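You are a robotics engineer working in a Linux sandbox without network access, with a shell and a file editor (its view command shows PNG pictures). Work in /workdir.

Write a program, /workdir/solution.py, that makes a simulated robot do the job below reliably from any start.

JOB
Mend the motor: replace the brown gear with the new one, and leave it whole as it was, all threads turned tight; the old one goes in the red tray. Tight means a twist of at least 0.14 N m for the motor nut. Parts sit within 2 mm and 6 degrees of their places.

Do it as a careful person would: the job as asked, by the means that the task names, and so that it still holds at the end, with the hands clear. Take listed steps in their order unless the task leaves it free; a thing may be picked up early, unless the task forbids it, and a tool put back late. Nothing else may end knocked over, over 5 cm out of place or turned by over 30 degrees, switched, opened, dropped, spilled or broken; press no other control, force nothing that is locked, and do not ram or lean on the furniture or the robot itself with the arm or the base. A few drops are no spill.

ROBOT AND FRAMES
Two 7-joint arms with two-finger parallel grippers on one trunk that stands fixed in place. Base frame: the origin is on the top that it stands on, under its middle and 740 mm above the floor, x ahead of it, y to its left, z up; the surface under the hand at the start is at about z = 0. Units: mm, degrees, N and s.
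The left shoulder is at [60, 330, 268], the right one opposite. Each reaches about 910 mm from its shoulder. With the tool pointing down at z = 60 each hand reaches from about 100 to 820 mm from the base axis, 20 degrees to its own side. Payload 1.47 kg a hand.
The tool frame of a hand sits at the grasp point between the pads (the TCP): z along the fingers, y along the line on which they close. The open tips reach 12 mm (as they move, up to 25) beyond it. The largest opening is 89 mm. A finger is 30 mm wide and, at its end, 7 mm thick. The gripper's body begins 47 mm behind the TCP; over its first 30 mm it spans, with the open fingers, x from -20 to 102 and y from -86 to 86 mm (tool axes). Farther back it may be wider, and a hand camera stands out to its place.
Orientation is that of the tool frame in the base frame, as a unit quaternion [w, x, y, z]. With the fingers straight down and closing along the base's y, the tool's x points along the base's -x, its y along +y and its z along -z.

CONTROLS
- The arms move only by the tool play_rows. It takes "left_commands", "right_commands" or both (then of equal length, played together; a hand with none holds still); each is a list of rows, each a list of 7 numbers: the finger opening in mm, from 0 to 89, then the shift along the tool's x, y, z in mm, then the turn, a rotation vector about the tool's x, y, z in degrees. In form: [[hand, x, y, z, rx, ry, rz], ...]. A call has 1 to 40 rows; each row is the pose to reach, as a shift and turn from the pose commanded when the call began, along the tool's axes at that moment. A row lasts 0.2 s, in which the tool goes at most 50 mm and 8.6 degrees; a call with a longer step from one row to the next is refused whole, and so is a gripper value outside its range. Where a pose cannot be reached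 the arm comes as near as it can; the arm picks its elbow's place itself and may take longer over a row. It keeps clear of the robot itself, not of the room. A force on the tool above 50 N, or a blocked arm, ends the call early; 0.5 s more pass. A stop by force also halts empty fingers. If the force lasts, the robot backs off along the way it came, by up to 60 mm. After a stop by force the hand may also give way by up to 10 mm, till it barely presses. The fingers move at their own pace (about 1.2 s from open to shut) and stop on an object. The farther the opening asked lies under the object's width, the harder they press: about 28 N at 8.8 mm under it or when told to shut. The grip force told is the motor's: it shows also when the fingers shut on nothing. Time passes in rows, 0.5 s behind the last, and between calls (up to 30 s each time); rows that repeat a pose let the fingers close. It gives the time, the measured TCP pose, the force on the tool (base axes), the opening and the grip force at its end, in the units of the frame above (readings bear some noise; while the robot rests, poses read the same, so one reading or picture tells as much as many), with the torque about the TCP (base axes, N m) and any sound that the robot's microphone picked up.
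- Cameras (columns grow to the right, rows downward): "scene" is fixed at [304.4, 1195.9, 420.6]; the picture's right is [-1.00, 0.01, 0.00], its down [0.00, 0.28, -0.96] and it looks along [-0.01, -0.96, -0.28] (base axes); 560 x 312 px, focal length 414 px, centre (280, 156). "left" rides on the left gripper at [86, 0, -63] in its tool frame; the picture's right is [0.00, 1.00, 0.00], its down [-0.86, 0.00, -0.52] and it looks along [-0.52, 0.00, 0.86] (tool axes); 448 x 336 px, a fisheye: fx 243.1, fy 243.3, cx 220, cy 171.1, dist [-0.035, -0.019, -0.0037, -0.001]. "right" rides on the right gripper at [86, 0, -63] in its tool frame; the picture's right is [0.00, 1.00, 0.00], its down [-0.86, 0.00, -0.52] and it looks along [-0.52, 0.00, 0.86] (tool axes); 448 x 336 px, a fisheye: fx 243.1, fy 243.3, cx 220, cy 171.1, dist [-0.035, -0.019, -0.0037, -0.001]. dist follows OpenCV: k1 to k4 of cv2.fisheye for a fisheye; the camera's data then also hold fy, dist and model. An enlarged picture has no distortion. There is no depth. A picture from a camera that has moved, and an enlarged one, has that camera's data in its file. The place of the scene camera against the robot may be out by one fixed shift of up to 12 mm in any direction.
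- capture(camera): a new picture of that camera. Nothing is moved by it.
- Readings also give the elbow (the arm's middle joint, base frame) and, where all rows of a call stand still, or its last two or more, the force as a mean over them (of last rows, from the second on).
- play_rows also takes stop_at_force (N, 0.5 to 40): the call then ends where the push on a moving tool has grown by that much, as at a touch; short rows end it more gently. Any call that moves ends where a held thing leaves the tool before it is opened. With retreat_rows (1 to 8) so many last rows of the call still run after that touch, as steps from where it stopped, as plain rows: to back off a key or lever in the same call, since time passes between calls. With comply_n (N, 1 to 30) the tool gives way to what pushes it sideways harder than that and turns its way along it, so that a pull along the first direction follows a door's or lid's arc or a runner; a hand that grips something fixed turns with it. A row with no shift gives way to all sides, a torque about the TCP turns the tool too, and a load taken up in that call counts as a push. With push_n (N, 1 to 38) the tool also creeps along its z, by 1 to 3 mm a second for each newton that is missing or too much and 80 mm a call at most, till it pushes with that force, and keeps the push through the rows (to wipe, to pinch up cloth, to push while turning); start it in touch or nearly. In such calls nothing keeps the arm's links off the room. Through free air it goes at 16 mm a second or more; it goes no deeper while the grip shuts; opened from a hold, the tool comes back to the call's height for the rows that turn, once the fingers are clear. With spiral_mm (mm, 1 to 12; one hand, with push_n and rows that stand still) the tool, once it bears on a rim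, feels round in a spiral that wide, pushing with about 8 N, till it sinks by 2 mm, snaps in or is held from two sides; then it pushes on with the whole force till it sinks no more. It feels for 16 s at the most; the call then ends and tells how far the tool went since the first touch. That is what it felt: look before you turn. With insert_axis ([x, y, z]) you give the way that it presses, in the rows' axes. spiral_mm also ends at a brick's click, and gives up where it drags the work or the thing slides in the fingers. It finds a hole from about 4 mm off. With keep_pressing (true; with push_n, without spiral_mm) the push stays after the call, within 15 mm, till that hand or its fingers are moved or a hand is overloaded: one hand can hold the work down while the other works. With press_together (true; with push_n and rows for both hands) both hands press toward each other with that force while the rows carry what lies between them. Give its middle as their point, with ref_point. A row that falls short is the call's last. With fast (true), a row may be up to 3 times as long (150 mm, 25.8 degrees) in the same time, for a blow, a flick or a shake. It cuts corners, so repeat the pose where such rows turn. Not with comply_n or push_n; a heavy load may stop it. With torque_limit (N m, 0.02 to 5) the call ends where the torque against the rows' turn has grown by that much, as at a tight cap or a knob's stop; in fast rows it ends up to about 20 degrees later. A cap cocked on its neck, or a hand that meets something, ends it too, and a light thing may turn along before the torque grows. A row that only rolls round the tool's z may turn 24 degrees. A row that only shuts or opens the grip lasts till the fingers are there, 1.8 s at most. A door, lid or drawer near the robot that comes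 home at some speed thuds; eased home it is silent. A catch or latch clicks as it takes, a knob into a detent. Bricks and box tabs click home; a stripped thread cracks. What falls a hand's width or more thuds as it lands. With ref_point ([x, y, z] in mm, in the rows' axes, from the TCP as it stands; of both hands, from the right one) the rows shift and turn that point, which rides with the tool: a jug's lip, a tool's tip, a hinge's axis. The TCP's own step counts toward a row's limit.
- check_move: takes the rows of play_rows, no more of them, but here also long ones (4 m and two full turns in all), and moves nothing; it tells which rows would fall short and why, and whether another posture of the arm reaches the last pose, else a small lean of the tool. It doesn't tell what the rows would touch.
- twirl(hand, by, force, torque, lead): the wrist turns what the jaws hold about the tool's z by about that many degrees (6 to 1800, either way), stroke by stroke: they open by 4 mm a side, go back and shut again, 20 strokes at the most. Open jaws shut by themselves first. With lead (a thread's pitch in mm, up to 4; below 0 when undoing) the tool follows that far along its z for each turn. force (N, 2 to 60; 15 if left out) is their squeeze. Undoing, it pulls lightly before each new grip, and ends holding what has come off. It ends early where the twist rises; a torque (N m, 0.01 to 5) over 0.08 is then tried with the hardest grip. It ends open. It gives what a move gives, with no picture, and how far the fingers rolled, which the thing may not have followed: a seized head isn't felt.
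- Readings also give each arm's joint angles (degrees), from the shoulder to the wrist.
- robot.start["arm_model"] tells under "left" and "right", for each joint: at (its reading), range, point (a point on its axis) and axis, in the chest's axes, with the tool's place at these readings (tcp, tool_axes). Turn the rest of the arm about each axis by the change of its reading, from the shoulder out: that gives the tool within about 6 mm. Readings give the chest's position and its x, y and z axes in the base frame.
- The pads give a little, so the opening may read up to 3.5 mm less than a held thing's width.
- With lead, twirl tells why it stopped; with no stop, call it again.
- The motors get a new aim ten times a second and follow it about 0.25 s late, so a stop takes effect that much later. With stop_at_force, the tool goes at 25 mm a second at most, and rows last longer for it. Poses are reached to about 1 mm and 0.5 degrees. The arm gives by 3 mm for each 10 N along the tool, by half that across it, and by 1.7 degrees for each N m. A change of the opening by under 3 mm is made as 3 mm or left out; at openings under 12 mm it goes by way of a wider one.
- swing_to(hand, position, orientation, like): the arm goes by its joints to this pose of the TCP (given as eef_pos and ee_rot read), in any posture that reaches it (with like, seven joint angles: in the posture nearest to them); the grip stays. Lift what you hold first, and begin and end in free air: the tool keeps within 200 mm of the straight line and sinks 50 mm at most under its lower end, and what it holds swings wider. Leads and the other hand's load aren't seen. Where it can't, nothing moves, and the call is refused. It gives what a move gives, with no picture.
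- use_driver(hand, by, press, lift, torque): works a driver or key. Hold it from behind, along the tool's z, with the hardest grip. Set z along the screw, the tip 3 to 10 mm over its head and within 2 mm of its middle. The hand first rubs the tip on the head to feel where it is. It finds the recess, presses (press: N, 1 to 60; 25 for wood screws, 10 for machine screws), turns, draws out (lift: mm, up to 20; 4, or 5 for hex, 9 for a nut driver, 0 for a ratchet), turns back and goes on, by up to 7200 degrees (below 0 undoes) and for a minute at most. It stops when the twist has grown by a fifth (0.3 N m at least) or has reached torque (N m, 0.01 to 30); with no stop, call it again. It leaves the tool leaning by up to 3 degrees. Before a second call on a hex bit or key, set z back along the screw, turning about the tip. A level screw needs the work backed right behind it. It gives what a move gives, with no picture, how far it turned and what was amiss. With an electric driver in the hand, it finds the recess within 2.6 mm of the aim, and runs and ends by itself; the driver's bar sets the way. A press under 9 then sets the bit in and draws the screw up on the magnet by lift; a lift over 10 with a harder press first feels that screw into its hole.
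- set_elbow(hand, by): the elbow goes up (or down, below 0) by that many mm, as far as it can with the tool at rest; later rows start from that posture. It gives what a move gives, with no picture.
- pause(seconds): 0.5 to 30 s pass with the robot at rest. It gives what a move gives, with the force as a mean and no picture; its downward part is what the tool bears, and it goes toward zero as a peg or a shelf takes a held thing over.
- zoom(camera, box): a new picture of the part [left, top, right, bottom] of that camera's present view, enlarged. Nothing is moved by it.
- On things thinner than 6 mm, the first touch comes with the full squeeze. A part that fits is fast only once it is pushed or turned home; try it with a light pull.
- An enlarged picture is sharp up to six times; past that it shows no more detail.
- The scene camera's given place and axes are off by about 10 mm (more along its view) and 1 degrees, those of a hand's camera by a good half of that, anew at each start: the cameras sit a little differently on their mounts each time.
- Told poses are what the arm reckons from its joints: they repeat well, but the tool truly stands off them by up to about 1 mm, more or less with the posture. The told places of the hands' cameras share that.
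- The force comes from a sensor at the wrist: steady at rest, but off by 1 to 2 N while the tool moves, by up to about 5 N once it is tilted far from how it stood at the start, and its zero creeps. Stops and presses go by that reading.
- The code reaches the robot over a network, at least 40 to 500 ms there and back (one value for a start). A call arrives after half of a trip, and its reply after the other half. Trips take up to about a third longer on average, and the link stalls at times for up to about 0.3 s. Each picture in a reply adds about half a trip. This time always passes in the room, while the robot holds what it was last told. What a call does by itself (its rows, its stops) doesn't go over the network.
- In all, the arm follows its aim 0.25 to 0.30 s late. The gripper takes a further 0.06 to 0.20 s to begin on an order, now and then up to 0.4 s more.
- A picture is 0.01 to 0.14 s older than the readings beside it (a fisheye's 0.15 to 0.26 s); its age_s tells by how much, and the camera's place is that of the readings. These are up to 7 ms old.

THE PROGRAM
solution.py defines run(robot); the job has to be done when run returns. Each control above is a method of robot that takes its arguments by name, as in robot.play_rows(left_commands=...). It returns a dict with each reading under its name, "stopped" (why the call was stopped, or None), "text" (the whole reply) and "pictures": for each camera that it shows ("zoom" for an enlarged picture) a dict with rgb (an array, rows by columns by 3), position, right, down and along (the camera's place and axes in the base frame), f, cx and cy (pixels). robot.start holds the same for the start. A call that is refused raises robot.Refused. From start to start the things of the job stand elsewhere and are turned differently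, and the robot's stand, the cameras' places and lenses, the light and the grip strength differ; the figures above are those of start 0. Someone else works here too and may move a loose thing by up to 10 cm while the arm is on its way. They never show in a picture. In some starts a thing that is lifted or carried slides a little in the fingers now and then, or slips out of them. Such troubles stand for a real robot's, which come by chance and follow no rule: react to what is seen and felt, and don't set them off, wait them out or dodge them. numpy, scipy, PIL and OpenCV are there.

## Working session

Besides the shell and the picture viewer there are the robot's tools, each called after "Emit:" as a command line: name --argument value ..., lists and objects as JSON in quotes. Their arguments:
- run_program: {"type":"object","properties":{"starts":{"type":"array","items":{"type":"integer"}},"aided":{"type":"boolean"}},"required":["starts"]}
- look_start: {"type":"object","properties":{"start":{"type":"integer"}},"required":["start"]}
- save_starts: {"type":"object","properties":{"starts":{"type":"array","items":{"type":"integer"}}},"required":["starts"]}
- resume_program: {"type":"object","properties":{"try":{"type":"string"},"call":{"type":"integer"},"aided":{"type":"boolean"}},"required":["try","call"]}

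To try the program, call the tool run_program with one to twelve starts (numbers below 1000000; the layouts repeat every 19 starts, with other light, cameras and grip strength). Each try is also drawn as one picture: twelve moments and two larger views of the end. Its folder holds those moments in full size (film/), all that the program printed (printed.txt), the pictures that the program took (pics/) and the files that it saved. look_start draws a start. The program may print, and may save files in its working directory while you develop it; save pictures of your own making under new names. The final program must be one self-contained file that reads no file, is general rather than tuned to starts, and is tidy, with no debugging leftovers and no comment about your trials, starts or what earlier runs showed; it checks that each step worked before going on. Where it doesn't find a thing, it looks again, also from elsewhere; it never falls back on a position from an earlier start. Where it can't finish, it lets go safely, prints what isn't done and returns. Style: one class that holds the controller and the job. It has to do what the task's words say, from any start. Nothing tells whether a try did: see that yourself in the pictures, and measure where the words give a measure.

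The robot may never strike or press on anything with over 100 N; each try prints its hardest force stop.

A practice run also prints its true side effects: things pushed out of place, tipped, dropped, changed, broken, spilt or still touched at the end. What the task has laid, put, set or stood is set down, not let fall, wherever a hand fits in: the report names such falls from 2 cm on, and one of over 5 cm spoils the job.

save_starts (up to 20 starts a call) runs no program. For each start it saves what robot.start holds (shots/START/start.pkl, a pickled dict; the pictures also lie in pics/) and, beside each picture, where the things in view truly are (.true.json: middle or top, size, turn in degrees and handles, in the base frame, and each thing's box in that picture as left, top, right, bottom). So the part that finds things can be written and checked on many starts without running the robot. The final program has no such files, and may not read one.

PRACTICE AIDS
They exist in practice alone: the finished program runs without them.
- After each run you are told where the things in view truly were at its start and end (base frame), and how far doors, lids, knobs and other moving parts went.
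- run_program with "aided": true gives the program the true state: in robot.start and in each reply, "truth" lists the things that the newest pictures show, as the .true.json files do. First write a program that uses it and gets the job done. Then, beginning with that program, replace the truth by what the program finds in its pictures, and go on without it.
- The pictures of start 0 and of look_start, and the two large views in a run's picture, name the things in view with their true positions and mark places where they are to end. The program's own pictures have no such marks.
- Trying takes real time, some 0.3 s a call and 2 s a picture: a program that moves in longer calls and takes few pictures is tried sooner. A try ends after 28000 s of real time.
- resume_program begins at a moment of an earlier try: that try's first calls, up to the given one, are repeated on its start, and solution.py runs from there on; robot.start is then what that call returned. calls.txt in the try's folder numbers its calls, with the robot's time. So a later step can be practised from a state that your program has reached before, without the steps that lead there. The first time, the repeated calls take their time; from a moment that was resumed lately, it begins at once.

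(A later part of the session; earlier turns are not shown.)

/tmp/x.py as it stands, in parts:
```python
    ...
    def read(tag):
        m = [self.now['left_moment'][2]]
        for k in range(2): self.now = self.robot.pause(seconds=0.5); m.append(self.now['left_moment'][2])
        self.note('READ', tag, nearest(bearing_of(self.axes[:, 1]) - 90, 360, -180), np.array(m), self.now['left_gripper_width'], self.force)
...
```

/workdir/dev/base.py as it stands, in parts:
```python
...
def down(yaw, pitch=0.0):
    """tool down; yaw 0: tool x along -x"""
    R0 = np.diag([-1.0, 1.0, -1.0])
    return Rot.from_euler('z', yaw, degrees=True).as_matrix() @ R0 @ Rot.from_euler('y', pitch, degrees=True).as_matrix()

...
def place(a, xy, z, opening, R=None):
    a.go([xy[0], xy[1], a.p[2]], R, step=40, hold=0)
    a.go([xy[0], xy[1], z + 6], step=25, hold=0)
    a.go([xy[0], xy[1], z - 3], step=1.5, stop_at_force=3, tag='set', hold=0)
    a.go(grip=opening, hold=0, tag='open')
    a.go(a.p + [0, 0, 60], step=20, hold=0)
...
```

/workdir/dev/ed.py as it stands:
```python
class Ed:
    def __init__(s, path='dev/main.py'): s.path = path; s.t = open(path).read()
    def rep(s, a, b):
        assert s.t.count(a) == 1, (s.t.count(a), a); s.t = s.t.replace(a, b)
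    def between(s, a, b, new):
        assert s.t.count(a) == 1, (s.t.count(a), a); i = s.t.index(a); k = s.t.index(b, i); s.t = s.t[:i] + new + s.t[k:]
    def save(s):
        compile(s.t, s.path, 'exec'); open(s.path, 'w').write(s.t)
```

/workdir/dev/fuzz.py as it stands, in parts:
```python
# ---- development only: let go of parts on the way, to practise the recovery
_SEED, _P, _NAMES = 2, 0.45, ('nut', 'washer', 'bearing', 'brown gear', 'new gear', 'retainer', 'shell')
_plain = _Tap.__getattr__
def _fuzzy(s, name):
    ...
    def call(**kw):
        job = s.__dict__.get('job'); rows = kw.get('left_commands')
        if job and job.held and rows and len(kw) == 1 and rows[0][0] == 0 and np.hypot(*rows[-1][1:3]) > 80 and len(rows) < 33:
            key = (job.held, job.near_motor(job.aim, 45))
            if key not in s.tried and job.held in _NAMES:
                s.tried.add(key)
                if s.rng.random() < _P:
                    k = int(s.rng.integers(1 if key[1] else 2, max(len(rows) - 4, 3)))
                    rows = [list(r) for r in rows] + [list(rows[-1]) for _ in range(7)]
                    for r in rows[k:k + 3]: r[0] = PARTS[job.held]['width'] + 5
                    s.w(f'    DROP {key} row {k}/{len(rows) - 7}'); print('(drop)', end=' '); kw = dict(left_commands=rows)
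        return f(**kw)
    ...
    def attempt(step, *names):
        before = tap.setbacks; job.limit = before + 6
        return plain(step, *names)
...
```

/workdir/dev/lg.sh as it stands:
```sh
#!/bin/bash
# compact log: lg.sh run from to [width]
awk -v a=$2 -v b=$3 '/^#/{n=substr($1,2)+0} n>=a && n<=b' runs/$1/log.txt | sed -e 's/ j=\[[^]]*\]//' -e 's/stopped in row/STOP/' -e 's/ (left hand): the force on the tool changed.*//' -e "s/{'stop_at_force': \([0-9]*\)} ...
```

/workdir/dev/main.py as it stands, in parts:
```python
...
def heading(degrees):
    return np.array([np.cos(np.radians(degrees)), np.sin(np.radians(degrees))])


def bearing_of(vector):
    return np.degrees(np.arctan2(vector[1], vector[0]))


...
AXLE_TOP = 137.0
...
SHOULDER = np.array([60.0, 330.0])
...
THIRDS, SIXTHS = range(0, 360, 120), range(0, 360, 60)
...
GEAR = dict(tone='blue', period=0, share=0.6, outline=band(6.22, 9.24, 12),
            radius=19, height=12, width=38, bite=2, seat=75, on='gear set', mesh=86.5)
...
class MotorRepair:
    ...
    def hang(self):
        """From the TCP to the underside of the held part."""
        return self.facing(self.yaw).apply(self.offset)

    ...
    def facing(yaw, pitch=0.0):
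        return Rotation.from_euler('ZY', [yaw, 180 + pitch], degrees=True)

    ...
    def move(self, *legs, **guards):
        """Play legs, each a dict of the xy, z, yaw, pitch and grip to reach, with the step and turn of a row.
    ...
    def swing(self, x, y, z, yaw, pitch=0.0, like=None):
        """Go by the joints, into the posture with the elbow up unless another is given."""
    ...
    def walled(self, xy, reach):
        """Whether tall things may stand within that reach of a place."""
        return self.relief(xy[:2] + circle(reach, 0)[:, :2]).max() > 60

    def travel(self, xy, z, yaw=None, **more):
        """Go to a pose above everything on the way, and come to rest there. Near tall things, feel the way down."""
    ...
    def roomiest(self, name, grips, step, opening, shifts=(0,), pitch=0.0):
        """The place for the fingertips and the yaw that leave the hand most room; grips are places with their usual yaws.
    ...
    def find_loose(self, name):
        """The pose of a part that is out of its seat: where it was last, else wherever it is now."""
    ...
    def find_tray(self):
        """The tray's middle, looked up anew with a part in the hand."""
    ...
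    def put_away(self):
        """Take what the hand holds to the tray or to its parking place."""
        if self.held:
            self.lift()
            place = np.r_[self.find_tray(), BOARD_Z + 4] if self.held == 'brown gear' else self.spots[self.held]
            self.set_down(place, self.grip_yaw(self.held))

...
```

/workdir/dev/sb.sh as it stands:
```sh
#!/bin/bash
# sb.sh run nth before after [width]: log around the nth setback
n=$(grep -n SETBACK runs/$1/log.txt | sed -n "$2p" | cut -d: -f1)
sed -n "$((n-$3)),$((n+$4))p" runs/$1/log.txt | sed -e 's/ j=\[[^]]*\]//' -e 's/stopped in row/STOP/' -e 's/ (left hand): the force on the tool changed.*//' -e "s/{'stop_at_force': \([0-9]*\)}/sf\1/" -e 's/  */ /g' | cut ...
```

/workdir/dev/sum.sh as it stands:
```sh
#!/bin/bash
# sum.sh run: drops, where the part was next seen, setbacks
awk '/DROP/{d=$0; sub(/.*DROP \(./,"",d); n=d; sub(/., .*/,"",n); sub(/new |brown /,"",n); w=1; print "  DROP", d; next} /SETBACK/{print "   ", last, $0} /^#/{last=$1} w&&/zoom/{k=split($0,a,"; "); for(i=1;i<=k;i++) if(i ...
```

```bash
cd /workdir && for r in $(ls runs | grep -E '^0(2[5-9]|32)'); do awk -v r=$r '/^#/{prev=cur; if ($0 ~ /p=\[/) cur=$0} /DROP \(.shell/{d=$0} /SETBACK the shell slipped/{w=1; match(prev,/p=\[[^]]*\]/); printf "%s %s %s %s\n", r, substr(prev,1,5), substr(prev,RSTART,RLENGTH), d; d=""} w&&/zoom/&&/motor shell/{match($0,/motor shell [^;]*/); print "      -> " substr($0,RSTART,RLENGTH); w=0}' runs/$r/log.txt | sed 's/np\.//; s/  */ /g'; done
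```

```text
027_start12 #204 p=[357.9, 342.0, 202.3] 
 -> motor shell [359.0, 338.0, 51.0] y-133.0 t0
028_start6 #103 p=[395.9, 371.5, 113.3] DROP ('shell', True_) row 3/15
 -> motor shell [267.0, 302.0, 119.0] y-131.0 t19
029_start3 #81 t p=[360.8, 265.7, 114.0] DROP ('shell', True_) row 5/15
 -> motor shell [444.0, 316.0, 54.0] y36.0 t169
029_start8 #74 t p=[359.5, 266.9, 114.5] DROP ('shell', True_) row 10/15
 -> motor shell [355.0, 267.0, 51.0] y-132.0 t0
029_start9 #302 p=[359.7, 266.1, 202.6] 
 -> motor shell [361.0, 274.0, 51.0] y-132.0 t0
032_start0 #302 p=[191.7, 197.2, 238.0] DROP ('shell', False_) row 11/18
 -> motor shell [90.0, 496.0, 44.0] y-5.0 t145
032_start1 #284 p=[191.5, 127.5, 237.4] DROP ('shell', False_) row 2/19
 -> motor shell [337.0, 499.0, 39.0] y-131.0 t0
032_start10 #75 t p=[292.0, 481.4, 102.0] DROP ('shell', True_) row 11/19
 -> motor shell [250.0, 509.0, 39.0] y-128.0 t0
032_start10 #277 p=[191.7, 126.4, 237.9] DROP ('shell', False_) row 10/19
 -> motor shell [248.0, 362.0, 46.0] y-117.0 t8
032_start4 #75 t p=[273.2, 526.3, 102.3] DROP ('shell', True_) row 4/17
 -> motor shell [-54.0, 450.0, -696.0] y-112.0 t145
032_start5 #103 p=[329.9, 435.6, 102.1] DROP ('shell', True_) row 13/18
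 -> motor shell [283.0, 358.0, 39.0] y-133.0 t0
032_start8 #91 t p=[294.1, 480.8, 233.7] 
 -> motor shell [298.0, 405.0, 46.0] y-135.0 t8
032_start8 #351 p=[192.8, 126.4, 237.9] DROP ('shell', False_) row 10/19
 -> motor shell [178.0, 417.0, 39.0] y165.0 t0
```

```bash
cd /workdir && n=$(grep -n "shell slipped" runs/032_start8/log.txt | head -1 | cut -d: -f1); sed -n "$((n-6)),$((n+62))p" runs/032_start8/log.txt | sed -e 's/ j=\[[^]]*\]//' -e 's/stopped in row/STOP/' -e 's/ (left hand): the force on the tool changed.*//' -e "s/{'stop_at_force': \([0-9]*\)}/sf\1/" -e 's/  */ /g' | grep -v "fit shell loose=0" | cut -c1-150; echo ......; dev/lg.sh 032_start8 352 372 200
```

```text
#87 t=205.0 play sf5 p=[228.1, 189.4, 129.9] y=-119.1 F=[-0.2, 0.2, -0.3] Mz=0.0 w=54.8 
#88 t=207.1 play p=[227.9, 189.5, 130.0] y=-119.1 F=[-1.2, 0.5, 0.5] Mz=0.02 w=42.5 
#89 t=210.1 play sf14 p=[228.2, 190.2, 185.4] y=-119.1 F=[-0.2, 0.3, -4.6] Mz=0.01 w=42.5 
#90 t=213.2 play p=[294.1, 480.9, 233.8] y=-119.1 F=[-0.4, 0.3, -0.4] Mz=0.02 w=9.5 heard: thud | STOP 13 (left hand): the held thing left the tool; t
#91 t=214.4 paus {'seconds': 0.5} p=[294.1, 480.8, 233.7] y=-119.1 F=[-0.2, 0.2, -0.3] Mz=0.02 w=0.0 
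#92 t=215.4 play p=[294.1, 480.8, 233.6] y=-119.1 F=[-0.1, 0.3, -0.2] Mz=0.02 w=42.5 
 SETBACK the shell slipped out of the fingers
#93 t=216.4 play p=[294.1, 480.8, 233.6] y=-119.1 F=[-0.3, 0.2, -0.4] Mz=0.02 w=51.5 
#94 t=217.4 swin {'position': [294.1, 480.9, 233.8]} p=[294.1, 480.8, 233.6] y=-119.1 F=[-0.2, 0.4, -0.1] Mz=0.02 w=51.5 
#95 t=219.4 play p=[260.9, 335.3, 177.1] y=-119.2 F=[0.2, 0.5, -0.3] Mz=0.01 w=51.5 
#96 zoom motor shell [298.0, 405.0, 46.0] y-135.0 t8
 fit shell loose=1 share=0.10 [ 251.39 321.48 6.68 -123.41 -2.44 3.1 ] [ -9.72 -13.73 -5.32 11.79 -2.44 3.1 ]
#97 t=221.0 play p=[260.9, 335.4, 239.5] y=-119.1 F=[0.0, 0.3, -0.3] Mz=0.01 w=51.5 
#98 t=222.3 swin {'position': [233.3268105912611, 306.4248903169266, 340.0]} p=[233.2, 306.6, 340.3] y=-133.9 F=[-0.2, 0.2, -0.1] Mz=-0.01 w=51.5 
#99 t=223.9 play p=[233.2, 306.6, 340.0] y=-133.9 F=[-0.3, 0.2, -0.4] Mz=-0.01 w=88.8 
#100 zoom gear [220.0, 164.0, 81.0] y-135.0 t0; gear [253.0, 197.0, 81.0] y-134.0 t0; blue gear retainer [222.0, 195.0, 94.0] y-135.0 t0; axle bearing
 search shell [261.1 335.21] [ 0.63 294.7 406.61 12. ] [ 0.37 255.7 257.81 105. ] [ 0.36 234.7 241.01 60. ] [ 0.36 306.7 418.61 12. ]
#101 zoom 
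 fit shell loose=1 share=1.00 [ 302.74 399.86 6.96 -135.12 -6.04 -6.08] [ 8.03 -6.75 -5.04 -0.01 -6.04 -6.08]
#102 t=229.7 play p=[302.2, 399.7, 159.4] y=-119.0 F=[-0.2, 0.4, -0.3] Mz=0.0 w=52.8 
#103 zoom 
 fit shell loose=1 share=1.00 [ 302.6 400.41 7.59 -135.04 -6.19 -5.99] [-0.13 0.54 0.63 0.07 -0.15 0.08]
#104 t=231.5 play p=[302.7, 400.6, 160.8] y=-119.0 F=[0.0, 0.1, -0.2] Mz=0.0 w=52.8 
#105 zoom 
 fit shell loose=1 share=1.00 [ 302.68 400.31 7.94 -135.04 -6.17 -5.97] [ 0.07 -0.1 0.35 0. 0.03 0.02]
#106 t=233.5 play p=[302.7, 400.6, 160.8] y=-119.0 F=[-0.1, 0.3, -0.3] Mz=0.0 w=52.8 
#107 t=236.9 play sf5 p=[302.1, 399.9, 105.2] y=-119.0 F=[-0.6, 0.2, 0.7] Mz=0.01 w=52.8 STOP 14
#108 t=238.9 play p=[306.8, 401.4, 111.9] y=-119.0 F=[-1.8, -0.1, 1.8] Mz=0.0 w=0.0 STOP 1 (left hand): the held thing left the tool; the commanded po
#109 t=240.7 play p=[307.1, 401.0, 157.1] y=-119.1 F=[0.1, 0.4, -0.5] Mz=0.0 w=51.2 
 SETBACK the shell could not be gripped
#110 t=242.1 play p=[307.2, 401.0, 173.9] y=-119.1 F=[-0.2, 0.3, -0.4] Mz=0.0 w=51.2 
#111 t=243.1 swin {'position': [306.8, 401.4, 174.0]} p=[307.1, 401.0, 173.7] y=-119.1 F=[-0.2, 0.2, -0.5] Mz=0.0 w=51.2 
#112 t=245.4 play p=[302.9, 400.1, 160.7] y=-149.0 F=[0.0, -0.1, -0.1] Mz=0.01 w=51.2 
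#113 zoom motor shell [296.0, 410.0, 46.0] y-127.0 t8
 fit shell loose=1 share=1.00 [ 300.58 405.4 7.16 -127.09 -5.79 -5.62] [-2.09 5.1 -0.78 7.95 0.38 0.35]
#114 t=248.7 play p=[300.2, 405.4, 160.3] y=-80.9 F=[-0.1, 0.3, -0.3] Mz=0.0 w=51.2 
#115 zoom 
 fit shell loose=1 share=1.00 [ 300.58 405.74 7.63 -127.12 -5.76 -5.73] [-0.01 0.34 0.47 -0.03 0.03 -0.12]
#116 t=252.0 play p=[300.5, 405.7, 160.1] y=-141.0 F=[-0.1, 0.3, -0.3] Mz=0.0 w=54.0 
#117 t=255.5 play sf5 p=[300.0, 405.7, 104.2] y=-140.8 F=[-0.8, 0.3, 0.9] Mz=0.03 w=54.5 STOP 14
#118 t=257.4 play p=[304.9, 406.8, 111.2] y=-140.8 F=[1.2, -0.4, 12.3] Mz=0.01 w=0.0 
#119 t=260.4 play p=[300.7, 405.2, 149.3] y=-140.7 F=[0.3, 0.2, -0.3] Mz=0.0 w=52.0 
 SETBACK the shell could not be gripped
#120 t=263.2 play p=[300.4, 405.8, 160.5] y=-81.0 F=[-0.3, 0.4, -0.7] Mz=0.0 w=52.0 
#121 zoom motor shell [294.0, 416.0, 46.0] y-128.0 t7; motor nut [369.0, 296.0, 20.0] y16.0 t0
 fit shell loose=1 share=1.00 [ 298.54 412.67 6.67 -128.54 -5.34 -5.33] [-2.03 6.93 -0.96 -1.41 0.42 0.41]
#122 t=265.4 play p=[298.6, 412.8, 159.2] y=-82.3 F=[-0.2, 0.1, -0.6] Mz=0.01 w=52.0 
#123 zoom 
 fit shell loose=1 share=1.00 [ 298.52 412.84 6.89 -128.53 -5.38 -5.34] [-0.02 0.17 0.22 0.01 -0.04 -0.01]
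#124 t=267.5 play p=[298.7, 412.8, 159.2] y=-82.3 F=[-0.1, 0.1, -0.4] Mz=0.0 w=54.8 
#125 t=271.0 play sf5 p=[298.5, 412.9, 104.0] y=-82.1 F=[-0.7, -0.2, 0.9] Mz=0.02 w=55.2 STOP 14
#126 t=273.6 play p=[302.5, 413.6, 111.0] y=-82.6 F=[-0.1, 0.1, 0.4] Mz=0.0 w=0.0 STOP 1 (left hand): the held thing left the tool; the commanded pose
#127 t=275.4 play p=[302.0, 413.5, 156.3] y=-82.7 F=[-0.4, 0.3, -0.7] Mz=0.01 w=52.0 
 SETBACK the shell could not be gripped
#128 t=276.7 play p=[302.6, 413.4, 173.7] y=-82.7 F=[-0.1, 0.3, -0.5] Mz=-0.01 w=52.0 
#129 t=277.7 swin {'position': [302.5, 413.6, 174.0]} p=[302.5, 413.4, 173.6] y=-82.7 F=[-0.1, 0.4, -0.5] Mz=0.0 w=52.0 
#130 t=280.1 play p=[298.6, 413.0, 159.7] y=-52.5 F=[-0.2, 0.3, -0.1] Mz=0.0 w=52.0 
#131 zoom motor shell [289.0, 418.0, 45.0] y-126.0 t7
 fit shell loose=1 share=1.00 [ 293.7 414.4 6.65 -125.95 -5.12 -5.13] [-4.83 1.55 -0.24 2.58 0.27 0.21]
#132 t=283.7 play p=[293.8, 414.3, 159.4] y=-169.8 F=[-0.1, 0.0, -0.2] Mz=0.0 w=52.0 
#133 zoom 
......
#352 t=707.1 play p=[192.8, 126.4, 237.9] y=-119.2 F=[-0.2, 0.2, -0.5] Mz=0.0 w=51.2 
 SETBACK the shell slipped out of the fingers
#353 t=709.3 play p=[245.6, 307.0, 176.6] y=-119.1 F=[-0.1, 0.2, -0.7] Mz=0.0 w=51.2 
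#354 zoom axle bearing [228.0, 189.0, 105.0] y-138.0 t0; motor shell [178.0, 417.0, 39.0] y165.0 t0
 fit shell loose=0 share=0.06 [ 243.83 297.94 12. -211.63 0. 0. ] [ -1.75 -8.8 0. -16.52 0. 0. ]
 fit shell loose=1 share=0.06 [ 249.35 275.11 10.5 -211.14 -14.95 -5.72] [ 3.76 -31.63 -1.5 -16.03 -14.95 -5.72]
#355 t=711.0 play p=[245.4, 306.8, 240.4] y=-119.1 F=[-0.1, 0.2, -0.9] Mz=-0.01 w=51.2 
#356 t=712.7 swin {'position': [217.80955711142266, 277.95313902792526, 340.0]} p=[217.9, 277.8, 340.1] y=-134.0 F=[-0.4, 0.5, -0.7] Mz=-0.03 w=51.2 
#357 t=714.3 play p=[217.8, 277.9, 340.3] y=-134.0 F=[-0.2, 0.3, -0.6] Mz=-0.02 w=88.8 
#358 zoom 
 search shell [245.59 306.74] [ 0.53 181.99 412.94 12. ] [ 0.35 253.39 254.54 105. ] [ 0.34 258.19 228.74 105. ] [ 0.33 256.99 236.54 105. ]
#359 zoom 
 fit shell loose=1 share=1.00 [ 178.33 416.19 -0.99 -135.38 -0.21 0.17] [ -3.66 3.26 -12.99 -0.27 -0.21 0.17]
#360 zoom 
 fit shell loose=1 share=0.29 [ 276.01 228.61 123.91 -143.14 -22.25 -17.44] [ 22.63 -25.93 18.91 3.97 -22.25 -17.44]
#361 zoom 
 fit shell loose=1 share=0.28 [ 252.3 236.72 106.51 -143.46 4.92 4.32] [-5.88 7.99 1.51 -2.35 4.92 4.32]
#362 t=721.0 play p=[178.5, 415.5, 152.9] y=-119.3 F=[0.0, 0.5, -0.6] Mz=0.01 w=52.8 
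#363 zoom 
 fit shell loose=0 share=1.00 [ 179.02 416.33 0. -135.41 0. 0. ] [ 0.69 0.14 0. -0.03 0. 0. ]
 fit shell loose=1 share=1.00 [ 179.06 416.29 0.22 -135.4 -0.11 0.02] [ 0.73 0.1 0.22 -0.02 0.1 -0.16]
#364 t=722.8 play p=[178.8, 416.6, 152.9] y=-119.3 F=[-0.5, 0.3, -0.6] Mz=0.01 w=52.8 
#365 t=726.6 play sf5 p=[180.9, 417.7, 87.4] y=-119.3 F=[-0.1, 0.3, -0.7] Mz=0.0 w=52.8 
#366 t=728.8 play p=[179.9, 417.8, 88.0] y=-119.4 F=[1.0, -0.1, 0.6] Mz=0.0 w=42.5 
#367 t=731.6 play p=[182.9, 344.0, 237.8] y=-119.4 F=[1.3, 0.7, -4.2] Mz=-0.02 w=42.5 left hand out of reach, approached as far as the arm can: row 10 (row 10: the arm would meet the robot's body; sho
 SETBACK the arm was stopped on its way
#368 t=732.6 play p=[182.8, 344.1, 237.8] y=-119.3 F=[1.0, 0.5, -4.3] Mz=0.0 w=42.5 
 SETBACK it found no way there; nothing moved
#369 t=733.9 play p=[182.8, 344.1, 237.8] y=-119.3 F=[1.3, 0.5, -4.2] Mz=0.0 w=42.5 
 SETBACK it found no way there; nothing moved
#370 t=735.0 play p=[182.8, 344.1, 237.8] y=-119.3 F=[1.2, 0.5, -4.3] Mz=0.0 w=42.5 
 SETBACK it found no way there; nothing moved
#371 t=736.3 play p=[182.8, 344.1, 237.8] y=-119.3 F=[1.3, 0.5, -4.2] Mz=0.0 w=42.5 
 SETBACK it found no way there; nothing moved
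#372 t=737.5 play p=[182.8, 344.1, 237.8] y=-119.3 F=[1.3, 0.4, -4.2] Mz=0.0 w=42.5 
 SETBACK it found no way there; nothing moved
t_link.py", line 54, in _answer
Refused: it found no way there; nothing moved

During handling of the above exception, another exception occurred:

Traceback (most recent call last):
 File "solution.py", line 1182, in run
 job.mend()
 ~~~~~~~~^^
 File "solution.py", line 1084, in mend
 while steps and self.attempt(*steps[0]):
 ~~~~~~~~~~~~^^^^^^^^^^^
 File "solution.py", line 1174, in attempt
 return plain(step, *names)
 File "solution.py", line 918, in attempt
 self.note('SETBACK', str(setback))
 ~~~~~~~~~^^^^^^^^^^^^^^^^^^^^^^^^^
 File "solution.py", line 1179, in noting
 if what[0] == 'SETBACK' and (tap.setbacks > job.limit or 'not found' in what[1]): raise KeyError('gave up')
 ^^^^^^^^^^^^^^^^^^^^^^^^^
KeyError: 'gave up'
```

```bash
cd /workdir && for s in 1 5 9 10 0; do echo "== $s"; dev/sum.sh 032_start$s; done; dev/sb.sh 032_start1 6 22 3 190
```

```text
== 1
 DROP washer', True_) row 5/17
 seen #62 red axle washer [370.0, 273.0, 15.0] y-123.0 t0
 DROP washer', False_) row 4/17
 seen #78 red axle washer [363.0, 276.0, 15.0] y-136.0 t0
 DROP new gear', False_) row 9/16
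 seen #178 gear [310.0, 314.0, 18.0] y-137.0 t0
 #182 the new gear could not be gripped
 DROP retainer', False_) row 8/13
 seen #218 blue gear retainer [331.0, 142.0, 19.0] y154.0 t0
 #232 the retainer has shifted in the fingers
 DROP shell', False_) row 2/19
 seen #287 motor shell [337.0, 499.0, 39.0] y-131.0 t0
 #363 the washer had to be laid flat
 #392 the washer had to be laid flat
== 5
 DROP nut', True_) row 7/13
 seen #49 motor nut [438.0, 297.0, 20.0] y15.0 t0
 DROP washer', True_) row 1/17
 seen #71 red axle washer [298.0, 190.0, 125.0] y-134.0 t0
 DROP shell', True_) row 13/18
 seen #106 motor shell [283.0, 358.0, 39.0] y-133.0 t0
 DROP bearing', True_) row 8/16
 seen #147 axle bearing [496.0, 272.0, 16.0] y-157.0 t180
 DROP retainer', False_) row 7/13
 seen #216 blue gear retainer [373.0, 207.0, 33.0] y-125.0 t0
 #230 the retainer has shifted in the fingers
 #239 the retainer could not be gripped
 DROP washer', False_) row 9/15
 seen #317 red axle washer [389.0, 231.0, 15.0] y-138.0 t0
 DROP nut', False_) row 3/13
 seen #351 motor nut [444.0, 292.0, 20.0] y30.0 t0
== 9
 DROP washer', True_) row 12/17
 seen #62 red axle washer [448.0, 313.0, 15.0] y-133.0 t0
 DROP new gear', False_) row 3/16
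 seen #151 gear [416.0, 428.0, 26.0] y-135.0 t0
 DROP washer', False_) row 4/15
 seen #246 red axle washer [449.0, 312.0, 15.0] y-140.0 t0
 DROP nut', False_) row 3/14
 seen #280 motor nut [375.0, 294.0, 20.0] y16.0 t0
 #292 the nut could not be gripped
== 10
 DROP shell', True_) row 11/19
 seen #78 motor shell [250.0, 509.0, 39.0] y-128.0 t0
 DROP bearing', False_) row 12/18
 seen #139 axle bearing [413.0, 281.0, 16.0] y-103.0 t0
 DROP brown gear', True_) row 8/17
 seen #178 brown gear [319.0, 368.0, 18.0] y-136.0 t0
 DROP brown gear', False_) row 6/16
 seen #191 brown gear [317.0, 367.0, 18.0] y-133.0 t0
 DROP shell', False_) row 10/19
 seen #280 motor shell [248.0, 362.0, 46.0] y-117.0 t8
 #290 the shell could not be gripped
 #298 the shell has shifted in the fingers
 DROP nut', False_) row 7/14
 seen #349 motor nut [334.0, 261.0, 20.0] y19.0 t0
== 0
 DROP nut', True_) row 2/13
 seen #49 motor nut [319.0, 331.0, 20.0] y22.0 t0
 DROP washer', True_) row 4/17
 seen #81 red axle washer [322.0, 314.0, 15.0] y-155.0 t0
 DROP washer', False_) row 6/18
 seen #97 red axle washer [365.0, 337.0, 15.0] y-154.0 t0
 DROP bearing', True_) row 10/16
 seen #151 axle bearing [412.0, 351.0, 16.0] y-129.0 t0
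 DROP brown gear', True_) row 4/16
 seen #190 brown gear [295.0, 340.0, 23.0] y60.0 t165
 #203 the brown gear had to be laid flat
 DROP bearing', False_) row 6/14
 seen #267 axle bearing [392.0, 321.0, 16.0] y-107.0 t0
 DROP shell', False_) row 11/18
 seen #305 motor shell [90.0, 496.0, 44.0] y-5.0 t145
 #397 the shell was not found
 #397 self.note('SETBACK', str(setback))
 #397 if what[0] == 'SETBACK' and (tap.setbacks > job.limit or 'not found' in what[1]): raise KeyError('gave up')
#219 t=485.3 play p=[289.8, 198.2, 240.4] y=-156.0 F=[0.1, 0.1, 0.1] Mz=0.0 w=28.8 
#220 t=487.1 swin {'position': [262.40369566928996, 169.0453989928946, 340.0]} p=[262.2, 168.9, 340.8] y=-133.7 F=[0.2, 0.2, -0.1] Mz=-0.01 w=28.8 
#221 t=489.1 play p=[262.1, 169.0, 340.4] y=-133.8 F=[0.4, 0.4, -0.2] Mz=0.0 w=89.0 
#222 zoom 
 search retainer [289.94 198.06] [ 0.91 328.34 136.26 12. ] [ 0.34 313.34 159.06 12. ] [ 0.34 354.74 138.06 12. ] [ 0.31 316.34 112.26 12. ]
#223 zoom 
 fit retainer loose=1 share=0.92 [328.3 136.5 12.94 -55.94 -0.4 0.13] [-0.04 0.25 0.94 0.81 -0.4 0.13]
#224 t=496.4 play p=[328.7, 136.7, 250.4] y=-62.0 F=[0.4, 0.3, -0.3] Mz=0.0 w=30.1 
#225 t=500.4 play sf4 p=[328.3, 136.2, 176.8] y=-62.1 F=[0.4, 0.3, 0.1] Mz=0.0 w=30.1 
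#226 zoom 
 fit retainer loose=0 share=0.78 [326.98 137.02 12. -55.96 0. 0. ] [-1.32 0.52 0. -0.02 0. 0. ]
 fit retainer loose=1 share=0.80 [326.92 137.12 12.26 -55.95 0.31 0.07] [-1.37 0.62 0.26 -0.01 0.72 -0.06]
#227 t=502.5 play p=[323.4, 143.8, 176.8] y=-62.1 F=[0.4, 0.3, -0.3] Mz=0.0 w=32.6 
#228 t=508.8 play sf5 p=[323.1, 143.9, 44.5] y=-62.1 F=[0.4, 0.2, 0.1] Mz=0.0 w=32.6 
#229 t=510.4 play p=[323.1, 143.9, 44.6] y=-62.1 F=[0.1, 0.2, 0.3] Mz=0.0 w=21.8 
#230 t=515.3 play p=[216.3, 165.5, 182.0] y=-110.7 F=[0.1, 0.4, -0.1] Mz=0.0 w=21.8 
#231 zoom blue gear retainer [220.0, 158.0, 157.0] y105.0 t0
 fit gear set loose=0 share=0.84 [226.22 190.74 75. 135.09 0. 0. ] [ 0.02 0.48 0. -0.1 0. 0. ]
#232 zoom 
 fit retainer loose=0 share=0.59 [ 212.33 156.64 149.4 -105.38 0. 0. ] [-1.14 -1.49 0. -0.63 0. 0. ]
 fit retainer loose=1 share=0.58 [ 212.3 156.65 149.39 -105.16 -0.05 -0.36] [-1.17 -1.49 -0.01 -0.41 -0.05 -0.36]
 offset [-9.69 -0.53 32.6 ] [-7.89 0. 32.6 ] -0.63
 SETBACK the retainer has shifted in the fingers
#233 t=520.0 play p=[367.9, 239.7, 60.5] y=-111.2 F=[0.1, 0.2, -0.2] Mz=0.01 w=21.8 
#234 t=522.5 play sf3 p=[368.5, 239.4, 44.5] y=-111.2 F=[0.3, 0.2, 0.6] Mz=0.0 w=21.8 STOP 8
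#235 t=524.6 play p=[367.8, 239.5, 89.2] y=-111.2 F=[0.2, 0.3, 0.0] Mz=-0.01 w=29.4 
```

```bash
cd /workdir && cat > /tmp/e5.py <<'E'
import sys; sys.path.insert(0, 'dev')
from ed import Ed
e = Ed()
e.between("    def travel(self, xy, z, yaw=None, **more):", "        legs.append(dict(xy=xy, z=level, yaw=yaw, pitch=0.0, **more))", '''    def travel(self, xy, z, yaw=None, **more):
        """Go to a pose, above everything and round the arm's post, and come to rest. Near tall things, feel the way down."""
        yaw = self.yaw if yaw is None else yaw
        turning, tight = abs(yaw - self.yaw) > 35, self.walled(xy, 60)
        short, halfway = np.linalg.norm(xy[:2] - self.aim[:2]) < 45, (xy[:2] + self.aim[:2]) / 2 - SHOULDER
        level = AXLE_TOP + 12 + (-self.hang[2] if self.held else 25)
        if tight or turning and (self.walled(xy, 90) or self.walled(self.aim, 90)):
            level = 250
        if short and not self.drifted and not turning:
            level = min(level, self.aim[2])
        level = max(level, z)
        legs = [dict(z=level, step=30), {}] if self.aim[2] < level - 1 else []
        if self.drifted:
            self.move(*legs, {})
            with contextlib.suppress(self.robot.Refused):
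                self.swing(*self.aim, self.yaw, self.pitch, like=list(self.now['left_joint angles']))
            legs = []
        if turning and self.pitch == 0:
            legs.append(dict(yaw=yaw))
        if not short and np.linalg.norm(halfway) < 165:
            legs.append(dict(xy=SHOULDER + 210 * heading(bearing_of(halfway)), z=level))
''')
e.rep('''        return self.roomiest(name, [(pose[:3] + [0, 0, part['bite']], yaw)], step, part['width'] + 12, (0,) if parked else (0, 8, -8))''',
      '''        place = pose[:3] + leaning(pose).apply([0, 0, (part['bite'] + part['height']) / 2])
        place[2] = pose[2] + part['bite']
        return self.roomiest(name, [(place, yaw)], step, part['width'] + 12, (0,) if parked else (0, 8, -8))''')
e.rep('''def circle(radius,''', '''def leaning(pose):
    return Rotation.from_rotvec([*pose[4:], 0], degrees=True)


def circle(radius,''')
e.rep("turn = (Rotation.from_rotvec([*pose[4:], 0], degrees=True) * Rotation", "turn = (leaning(pose) * Rotation")
e.rep("Rotation.from_rotvec([*retainer[4:], 0], degrees=True).apply", "leaning(retainer).apply")
e.rep("top = pose[:3] + Rotation.from_rotvec([*pose[4:], 0], degrees=True).apply", "top = pose[:3] + leaning(pose).apply")
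e.rep("        lean, arms = Rotation.from_rotvec([*pose[4:], 0], degrees=True), pose[3] + np.array(THIRDS)\n        eyes = pose[:3] + lean.apply(",
      "        arms = pose[3] + np.array(THIRDS)\n        eyes = pose[:3] + leaning(pose).apply(")
e.rep('''        self.offset = self.facing(yaw).inv().apply(pose[:3] - self.tcp) * [1, 0, 1]
''', '''        upright = pose[:3] + leaning(pose).apply([0, 0, bite]) - [0, 0, bite]
        self.offset = self.facing(yaw).inv().apply(upright - self.tcp) * [1, 0, 1]
''')
e.save()
E
python3 /tmp/e5.py && cat > dev/cycle.py <<'E'


# ---- development only: take one part off and on again and again, with drops (append after fuzz.py)
_CYCLE, _TIMES = 'shell', 4
_fuzz_run = run
def _mend(self):
    covers = ('nut', 'washer', 'shell', 'bearing', 'retainer', 'brown gear')
    global _NAMES, _P
    _NAMES, _P = (_CYCLE,), 1
    steps = [(self.clear_right_hand,), (self.find_motor,), (self.survey,), (self.find_new_gear,), *((self.take_off, n) for n in covers[:covers.index(_CYCLE)])]
    steps += [(self.take_off, _CYCLE), (self.put_on, _CYCLE)] * _TIMES
    while steps:
        self.robot.tried.clear()
        if not self.attempt(*steps[0]): break
        steps.pop(0)
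    print('left', len(steps))
MotorRepair.mend = _mend
E
python3 - <<'E'
import re
t=open('/workdir/dev/fuzz.py').read()
t=t.replace("                    rows = [list(r) for r in rows] +", """                    if job.held == 'shell':
                        at = [job.aim + job.turn.apply(r[1:4]) for r in rows]
                        ks = [i for i in range(2, len(rows) - 4) if all(np.linalg.norm(p[:2] - job.motor) > 125 for p in at[i - 1:i + 3])]
                        if not ks: return f(**kw)
                        k = int(s.rng.choice(ks))
                    rows = [list(r) for r in rows] +""")
t=t.replace("_SEED, _P, _NAMES = 2,", "_SEED, _P, _NAMES = 3,").replace("> 22:", "> 40:")
open('/workdir/dev/fuzz.py','w').write(t)
E
cat dev/main.py dev/hook.py dev/fuzz.py dev/cycle.py > solution.py
```

```text
(no output)
```

Emit:
run_program --starts '[0,4,8,5]' --aided true

```text
start 0: the program ran to its end; ended at 859 s after 470 calls; force stops 0; side effects: hm shell was dropped, not set down; picture: runs/033_start0/film.png
truly, at the start (base frame, mm): gear middle [416.0, 496.0, 26.0], turned -135.0 degrees; motor shell middle [227.0, 261.0, 83.0], turned -135.0 degrees; red axle washer middle [227.0, 261.0, 124.0], turned -135.0 degrees; motor nut middle [227.0, 261.0, 134.0], turned -135.0 degrees; red tray top [504.0, 549.0, 16.0], turned -135.0 degrees; hub motor leaflet middle [363.0, 42.0, 133.0], turned -134.0 degrees; red tray middle [504.0, 549.0, 24.0], turned -135.0 degrees; motor parts board middle [373.0, 362.0, 10.0], turned -135.0 degrees; motor core middle [227.0, 261.0, 74.0], turned -135.0 degrees
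truly, at the end (base frame, mm): gear middle [416.0, 496.0, 26.0], turned -135.0 degrees; motor shell middle [227.0, 260.0, 83.0], turned -135.0 degrees; red axle washer middle [447.0, 385.0, 15.0], turned -134.0 degrees; motor nut middle [368.0, 366.0, 20.0], turned 16.0 degrees; red tray top [504.0, 549.0, 16.0], turned -135.0 degrees; motor core middle [227.0, 261.0, 74.0], turned -135.0 degrees; motor parts board middle [373.0, 362.0, 10.0], turned -135.0 degrees; hub motor leaflet middle [363.0, 42.0, 133.0], turned -134.0 degrees; red tray middle [504.0, 549.0, 24.0], turned -135.0 degrees
(drop) Setback: the shell slipped out of the fingers
(drop) Setback: the shell slipped out of the fingers
(drop) Setback: the shell slipped out of the fingers
(drop) Setback: the shell slipped out of the fingers
(drop) Setback: the shell slipped out of the fingers
(drop) Setback: the shell slipped out of the fingers
(drop) Setback: the shell slipped out of the fingers
(drop) Setback: the shell slipped out of the fingers
(drop) Setback: the shell slipped out of the fingers
(drop) Setback: the shell slipped out of the fingers
left 0

start 4: the program ran to its end; ended at 797 s after 384 calls; force stops 0; side effects: hm shell on the floor; hm shell was dropped, not set down; picture: runs/033_start4/film.png
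truly, at the start (base frame, mm): gear middle [451.0, 532.0, 26.0], turned -135.0 degrees; motor shell middle [262.0, 296.0, 83.0], turned -135.0 degrees; red axle washer middle [262.0, 296.0, 124.0], turned -135.0 degrees; motor nut middle [262.0, 296.0, 134.0], turned -135.0 degrees; red tray top [539.0, 585.0, 16.0], turned -135.0 degrees; hub motor leaflet middle [412.0, 98.0, 133.0], turned -135.0 degrees; motor parts board middle [409.0, 398.0, 10.0], turned -135.0 degrees; red tray middle [539.0, 585.0, 24.0], turned -135.0 degrees; motor core middle [262.0, 296.0, 74.0], turned -135.0 degrees
truly, at the end (base frame, mm): gear middle [451.0, 532.0, 26.0], turned -135.0 degrees; gear middle [256.0, 270.0, 81.0], turned -135.0 degrees; gear middle [288.0, 303.0, 81.0], turned -134.0 degrees; blue gear retainer middle [258.0, 301.0, 94.0], turned -135.0 degrees; axle bearing middle [263.0, 296.0, 105.0], turned -135.0 degrees; motor shell middle [128.0, 454.0, -701.0], turned 127.0 degrees; red axle washer middle [482.0, 418.0, 15.0], turned -135.0 degrees; motor nut middle [404.0, 402.0, 20.0], turned 16.0 degrees; brown gear middle [244.0, 314.0, 81.0], turned -135.0 degrees; red tray top [540.0, 585.0, 16.0], turned -135.0 degrees; motor core middle [263.0, 296.0, 74.0], turned -135.0 degrees; motor parts board middle [409.0, 397.0, 10.0], turned -135.0 degrees
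(drop) Setback: the shell slipped out of the fingers
(drop) Setback: the shell slipped out of the fingers
(drop) Setback: the shell slipped out of the fingers
(drop) Setback: the shell slipped out of the fingers
(drop) Setback: the shell slipped out of the fingers
(drop) Setback: the shell slipped out of the fingers
(drop) Setback: the shell slipped out of the fingers
Setback: the shell was not found
FAILED KeyError('gave up') 384

start 8: the program ran to its end; ended at 795 s after 441 calls; force stops 0; side effects: hm shell was dropped, not set down; picture: runs/033_start8/film.png
truly, at the start (base frame, mm): gear middle [416.0, 426.0, 26.0], turned -135.0 degrees; motor shell middle [227.0, 190.0, 83.0], turned -135.0 degrees; red axle washer middle [227.0, 190.0, 124.0], turned -135.0 degrees; motor nut middle [227.0, 190.0, 134.0], turned -135.0 degrees; red tray top [504.0, 479.0, 16.0], turned -135.0 degrees; hub motor leaflet middle [435.0, 38.0, 133.0], turned -137.0 degrees; red tray middle [504.0, 479.0, 24.0], turned -135.0 degrees; motor core middle [227.0, 190.0, 74.0], turned -135.0 degrees; motor parts board middle [373.0, 291.0, 10.0], turned -135.0 degrees
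truly, at the end (base frame, mm): gear middle [416.0, 425.0, 26.0], turned -135.0 degrees; motor shell middle [227.0, 190.0, 83.0], turned -135.0 degrees; red axle washer middle [448.0, 314.0, 15.0], turned -135.0 degrees; motor nut middle [370.0, 296.0, 20.0], turned 16.0 degrees; red tray top [505.0, 478.0, 16.0], turned -135.0 degrees; motor core middle [227.0, 190.0, 74.0], turned -135.0 degrees; motor parts board middle [374.0, 291.0, 10.0], turned -135.0 degrees; hub motor leaflet middle [435.0, 38.0, 133.0], turned -137.0 degrees; red tray middle [505.0, 478.0, 24.0], turned -135.0 degrees
(drop) Setback: the shell slipped out of the fingers
Setback: the shell slipped out of the fingers
(drop) Setback: the shell slipped out of the fingers
(drop) Setback: the shell slipped out of the fingers
(drop) Setback: the shell slipped out of the fingers
(drop) Setback: the shell slipped out of the fingers
(drop) Setback: the shell slipped out of the fingers
(drop) Setback: the shell slipped out of the fingers
(drop) Setback: the shell slipped out of the fingers
Setback: the shell slipped out of the fingers
left 0

start 5: the program ran to its end; ended at 391 s after 185 calls; force stops 0; side effects: hm shell on the floor; picture: runs/033_start5/film.png
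truly, at the start (base frame, mm): gear middle [486.0, 426.0, 26.0], turned -135.0 degrees; motor shell middle [298.0, 190.0, 83.0], turned -135.0 degrees; red axle washer middle [298.0, 190.0, 124.0], turned -135.0 degrees; motor nut middle [298.0, 190.0, 134.0], turned -135.0 degrees; red tray top [575.0, 479.0, 16.0], turned -135.0 degrees; hub motor leaflet middle [501.0, 34.0, 133.0], turned -135.0 degrees; motor core middle [298.0, 190.0, 74.0], turned -135.0 degrees; red tray middle [575.0, 479.0, 24.0], turned -135.0 degrees
truly, at the end (base frame, mm): gear middle [486.0, 426.0, 26.0], turned -135.0 degrees; gear middle [291.0, 164.0, 81.0], turned -135.0 degrees; gear middle [324.0, 197.0, 81.0], turned -135.0 degrees; blue gear retainer middle [293.0, 195.0, 94.0], turned -135.0 degrees; axle bearing middle [298.0, 190.0, 105.0], turned -135.0 degrees; motor shell middle [-1197.0, 828.0, -701.0], turned -147.0 degrees; red axle washer middle [519.0, 314.0, 15.0], turned -135.0 degrees; motor nut middle [440.0, 296.0, 20.0], turned 16.0 degrees; brown gear middle [280.0, 209.0, 81.0], turned -135.0 degrees; red tray top [575.0, 479.0, 16.0], turned -135.0 degrees; motor core middle [298.0, 190.0, 74.0], turned -135.0 degrees; motor parts board middle [444.0, 291.0, 10.0], turned -135.0 degrees
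(drop) Setback: the shell slipped out of the fingers
(drop) Setback: the shell slipped out of the fingers
Setback: the shell was not found
FAILED KeyError('gave up') 185
```

```bash
cd /workdir && for r in $(ls runs | grep -E '^033'); do awk -v r=$r '/^#/{prev2=prev; prev=cur; if ($0 ~ /p=\[/) cur=$0} /DROP \(.shell/{d=$0; match(cur,/p=\[[^]]*\]/); from=substr(cur,RSTART,RLENGTH)} /SETBACK the shell slipped/{w=1; match(prev,/p=\[[^]]*\]/); printf "%s %s from %s to %s %s", r, substr(prev,1,5), from, substr(prev,RSTART,RLENGTH), d; d=""} w&&/zoom/&&/motor shell/{match($0,/motor shell [^;]*/); print "      -> " substr($0,RSTART+12,RLENGTH-12); w=0}' runs/$r/log.txt | sed 's/np\.//; s/  */ /g; s/DROP (.shell.,//'; echo; done; cat shots/0/pics/*scene.true.json | head -c 1500
```

```text
033_start0 #75 t from p=[227.0, 260.6, 185.3] to p=[265.8, 537.8, 102.5]  True_) row 8/18 -> [227.0, 445.0, 39.0] y-133.0 t0
033_start0 #93 t from p=[227.2, 446.1, 86.1] to p=[266.0, 538.2, 101.7]  False_) row 4/17 -> [245.0, 473.0, 39.0] y-128.0 t0
033_start0 #116 from p=[265.8, 538.0, 85.9] to p=[192.2, 197.1, 238.2]  False_) row 6/18 -> [297.0, 568.0, 39.0] y-130.0 t0
033_start0 #162 from p=[226.9, 260.6, 184.9] to p=[266.1, 537.7, 102.4]  True_) row 7/19 -> [228.0, 494.0, 39.0] y-124.0 t0
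033_start0 #194 from p=[265.1, 537.7, 86.0] to p=[192.1, 196.8, 237.7]  False_) row 3/18 -> [262.0, 537.0, 39.0] y-131.0 t0
033_start0 #258 from p=[227.3, 259.9, 185.6] to p=[266.0, 538.0, 101.4]  True_) row 14/19 -> [199.0, 547.0, 39.0] y-133.0 t0
033_start0 #293 from p=[265.7, 538.2, 85.9] to p=[192.2, 196.5, 238.1]  False_) row 7/18 -> [266.0, 545.0, 39.0] y-128.0 t0
033_start0 #357 from p=[227.0, 259.1, 185.3] to p=[266.6, 537.9, 102.2]  True_) row 7/19 -> [223.0, 455.0, 39.0] y-130.0 t0
033_start0 #375 from p=[222.6, 455.2, 86.2] to p=[266.0, 538.3, 101.8]  False_) row 2/17 -> [226.0, 457.0, 39.0] y-127.0 t0
033_start0 #417 from p=[265.9, 536.9, 86.1] to p=[192.0, 196.7, 237.6]  False_) row 5/18 -> [271.0, 546.0, 39.0] y-131.0 t0

033_start4 #75 t from p=[262.5, 296.5, 185.4] to p=[278.2, 524.5, 102.2]  True_) row 7/17 -> [234.0, 517.0, 39.0] y-132.0 t0
033_start4 #106 from p=[277.9, 524.8, 86.2] to p=[227.1, 233.6, 237.5]  False_) row 5/17 -> [229.0, 446.0, 39.0] y-126.0 t0
033_start4 #142 from p=[262.7, 296.7, 185.3] to p=[278.3, 524.5, 102.7]  True_) row 12/17 -> [274.0, 510.0, 39.0] y-128.0 t0
033_start4 #163 from p=[273.7, 510.2, 86.5] to p=[227.8, 233.2, 237.7]  False_) row 3/17 -> [225.0, 476.0, 39.0] y-125.0 t0
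033_start4 #199 from p=[262.5, 296.0, 185.1] to p=[277.9, 524.4, 102.7]  True_) row 10/17 -> [269.0, 536.0, 39.0] y-132.0 t0
033_start4 #220 from p=[269.0, 535.5, 85.9] to p=[226.9, 233.6, 237.5]  False_) row 4/17 -> [265.0, 532.0, 39.0] y-129.0 t0
033_start4 #284 from p=[263.4, 295.9, 185.2] to p=[278.7, 524.8, 102.3]  True_) row 10/17 -> [128.0, 454.0, -701.0] y127.0 t0

033_start5 #76 t from p=[298.5, 190.6, 184.9] to p=[329.7, 433.1, 102.6]  True_) row 10/18 -> [321.0, 444.0, 39.0] y-130.0 t0
033_start5 #97 t from p=[321.8, 443.6, 86.2] to p=[263.6, 126.7, 237.6]  False_) row 5/18 -> [-1197.0, 828.0, -701.0] y-147.0 t0

033_start8 #108 from p=[228.1, 190.2, 185.1] to p=[293.7, 480.1, 101.5]  True_) row 14/19 -> [248.0, 463.0, 39.0] y-134.0 t0
033_start8 #125 from p=[228.1, 190.2, 185.1] to p=[248.5, 463.1, 227.2] -> [235.0, 477.0, 39.0] y-129.0 t0
033_start8 #159 from p=[294.6, 479.8, 86.4] to p=[192.9, 126.9, 237.6]  False_) row 5/19 -> [316.0, 494.0, 39.0] y-129.0 t0
033_start8 #205 from p=[227.6, 190.5, 184.9] to p=[292.9, 480.4, 102.0]  True_) row 8/19 -> [229.0, 439.0, 39.0] y-84.0 t0
033_start8 #237 from p=[293.8, 480.2, 86.4] to p=[193.0, 126.9, 237.6]  False_) row 3/19 -> [283.0, 477.0, 39.0] y-78.0 t0
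033_start8 #301 from p=[228.0, 190.3, 185.2] to p=[293.7, 480.1, 101.9]  True_) row 8/19 -> [262.0, 412.0, 39.0] y-82.0 t0
033_start8 #333 from p=[293.4, 480.1, 86.1] to p=[193.0, 127.1, 237.7]  False_) row 4/19 -> [359.0, 503.0, 39.0] y-107.0 t0
033_start8 #379 from p=[228.3, 189.6, 185.4] to p=[293.9, 480.1, 102.4]  True_) row 10/19 -> [292.0, 466.0, 39.0] y-117.0 t0
033_start8 #399 from p=[292.3, 465.6, 85.9] to p=[192.5, 126.7, 237.6]  False_) row 8/18 -> [266.0, 420.0, 39.0] y-117.0 t0
033_start8 #414 from p=[292.3, 465.6, 85.9] to p=[267.3, 419.7, 231.5] -> [221.0, 435.0, 39.0] y-114.0 t0

{"time_s": 0.0, "things": [{"name": "gear", "centre": [416.0, 496.0, 26.0], "size": [38.0, 38.0, 12.0], "yaw": -135.0, "tilt": 0, "foot_top_z": [20.0, 32.0], "box": [208, 243, 229, 258]}, {"name": "motor shell", "centre": [227.0, 261.0, 83.0], "size": [120.0, 117.0, 78.0], "yaw": -135.0, "tilt": 0, "foot_top_z": [44.0, 122.0], "box": [285, 165, 336, 206]}, {"name": "red axle washer", "centre": [227.0, 261.0, 124.0], "size": [25.0, 25.0, 5.0], "yaw": -135.0, "tilt": 0, "foot_top_z": [122.0, 127.0], "box": [306, 164, 317, 169]}, {"name": "motor nut", "centre": [227.0, 261.0, 134.0], "size": [19.0, 22.0, 15.0], "yaw": -135.0, "tilt": 0, "foot_top_z": [127.0, 142.0], "box": [307, 158, 316, 167]}, {"name": "red tray", "top": [504.0, 549.0, 16.0], "size": [92.0, 92.0], "yaw": -135.0}, {"name": "hub motor leaflet", "centre": [363.0, 42.0, 133.0], "size": [420.0, 193.0, 265.0], "yaw": -134.0, "tilt": 0, "foot_top_z": [0.0, 265.0], "box": [178, 87, 326, 212]}, {"name": "red tray", "centre": [504.0, 549.0, 24.0], "size": [100.0, 100.0, 24.0], "yaw": -135.0, "tilt": 0, "foot_top_z": [12.0, 36.0], "box": [124, 241, 204, 294]}, {"name": "motor parts board", "centre": [373.0, 362.0, 10.0], "size":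 [580.0, 200.0, 20.0], "yaw": -135.0, "tilt": 0, "foot_top_z": [0.0, 20.0], "box": [95, 190, 359, 307]}, {"name": "motor core", "centre": [227.0, 261.0, 74.0], "size": [140.0, 124.0, 124.0], "yaw": -135.0, "tilt": 0, "foot_top_z": [12.0, 137.0], "box": [272, 200, 347, 225]}]}
```

```bash
cd /workdir && cat > /tmp/e6.py <<'E'
import sys; sys.path.insert(0, 'dev')
from ed import Ed
e = Ed()
e.rep('''        """Take a part from the motor to its parking place, or to the tray, and see that it lies there."""
''', '''        """Take a part from the motor to its parking place, or to the tray."""
''')
e.rep('''            self.put_away()
        for _ in range(2):
            pose = self.find_loose(name)
            goal = self.tray if part is GEAR else self.spots[name]
''', '''            self.put_away()
        self.check_on(name)

    def check_on(self, name):
        """See that a part lies in its parking place or in the tray, and bring it there if it does not."""
        for _ in range(2):
            pose = self.find_loose(name)
            goal = self.find_tray() if name == 'brown gear' else self.spots[name]
''')
e.rep("                 *((self.put_on, name) for name in covers[::-1])]", "                 *((self.put_on, name) for name in covers[::-1]), (self.check_on, 'brown gear')]")
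e.rep('''"""The tray's middle, looked up anew with a part in the hand."""''', '''"""The tray's middle, looked up anew."""''')
e.save()
E
python3 /tmp/e6.py && sed -i "s/_SEED, _P, _NAMES = 3, 0.45, .*/_SEED, _P, _NAMES = 4, 0.6, ('nut', 'washer', 'bearing', 'brown gear', 'new gear', 'retainer')/" dev/fuzz.py && cat dev/main.py dev/hook.py dev/fuzz.py > solution.py
```

```text
(no output)
```

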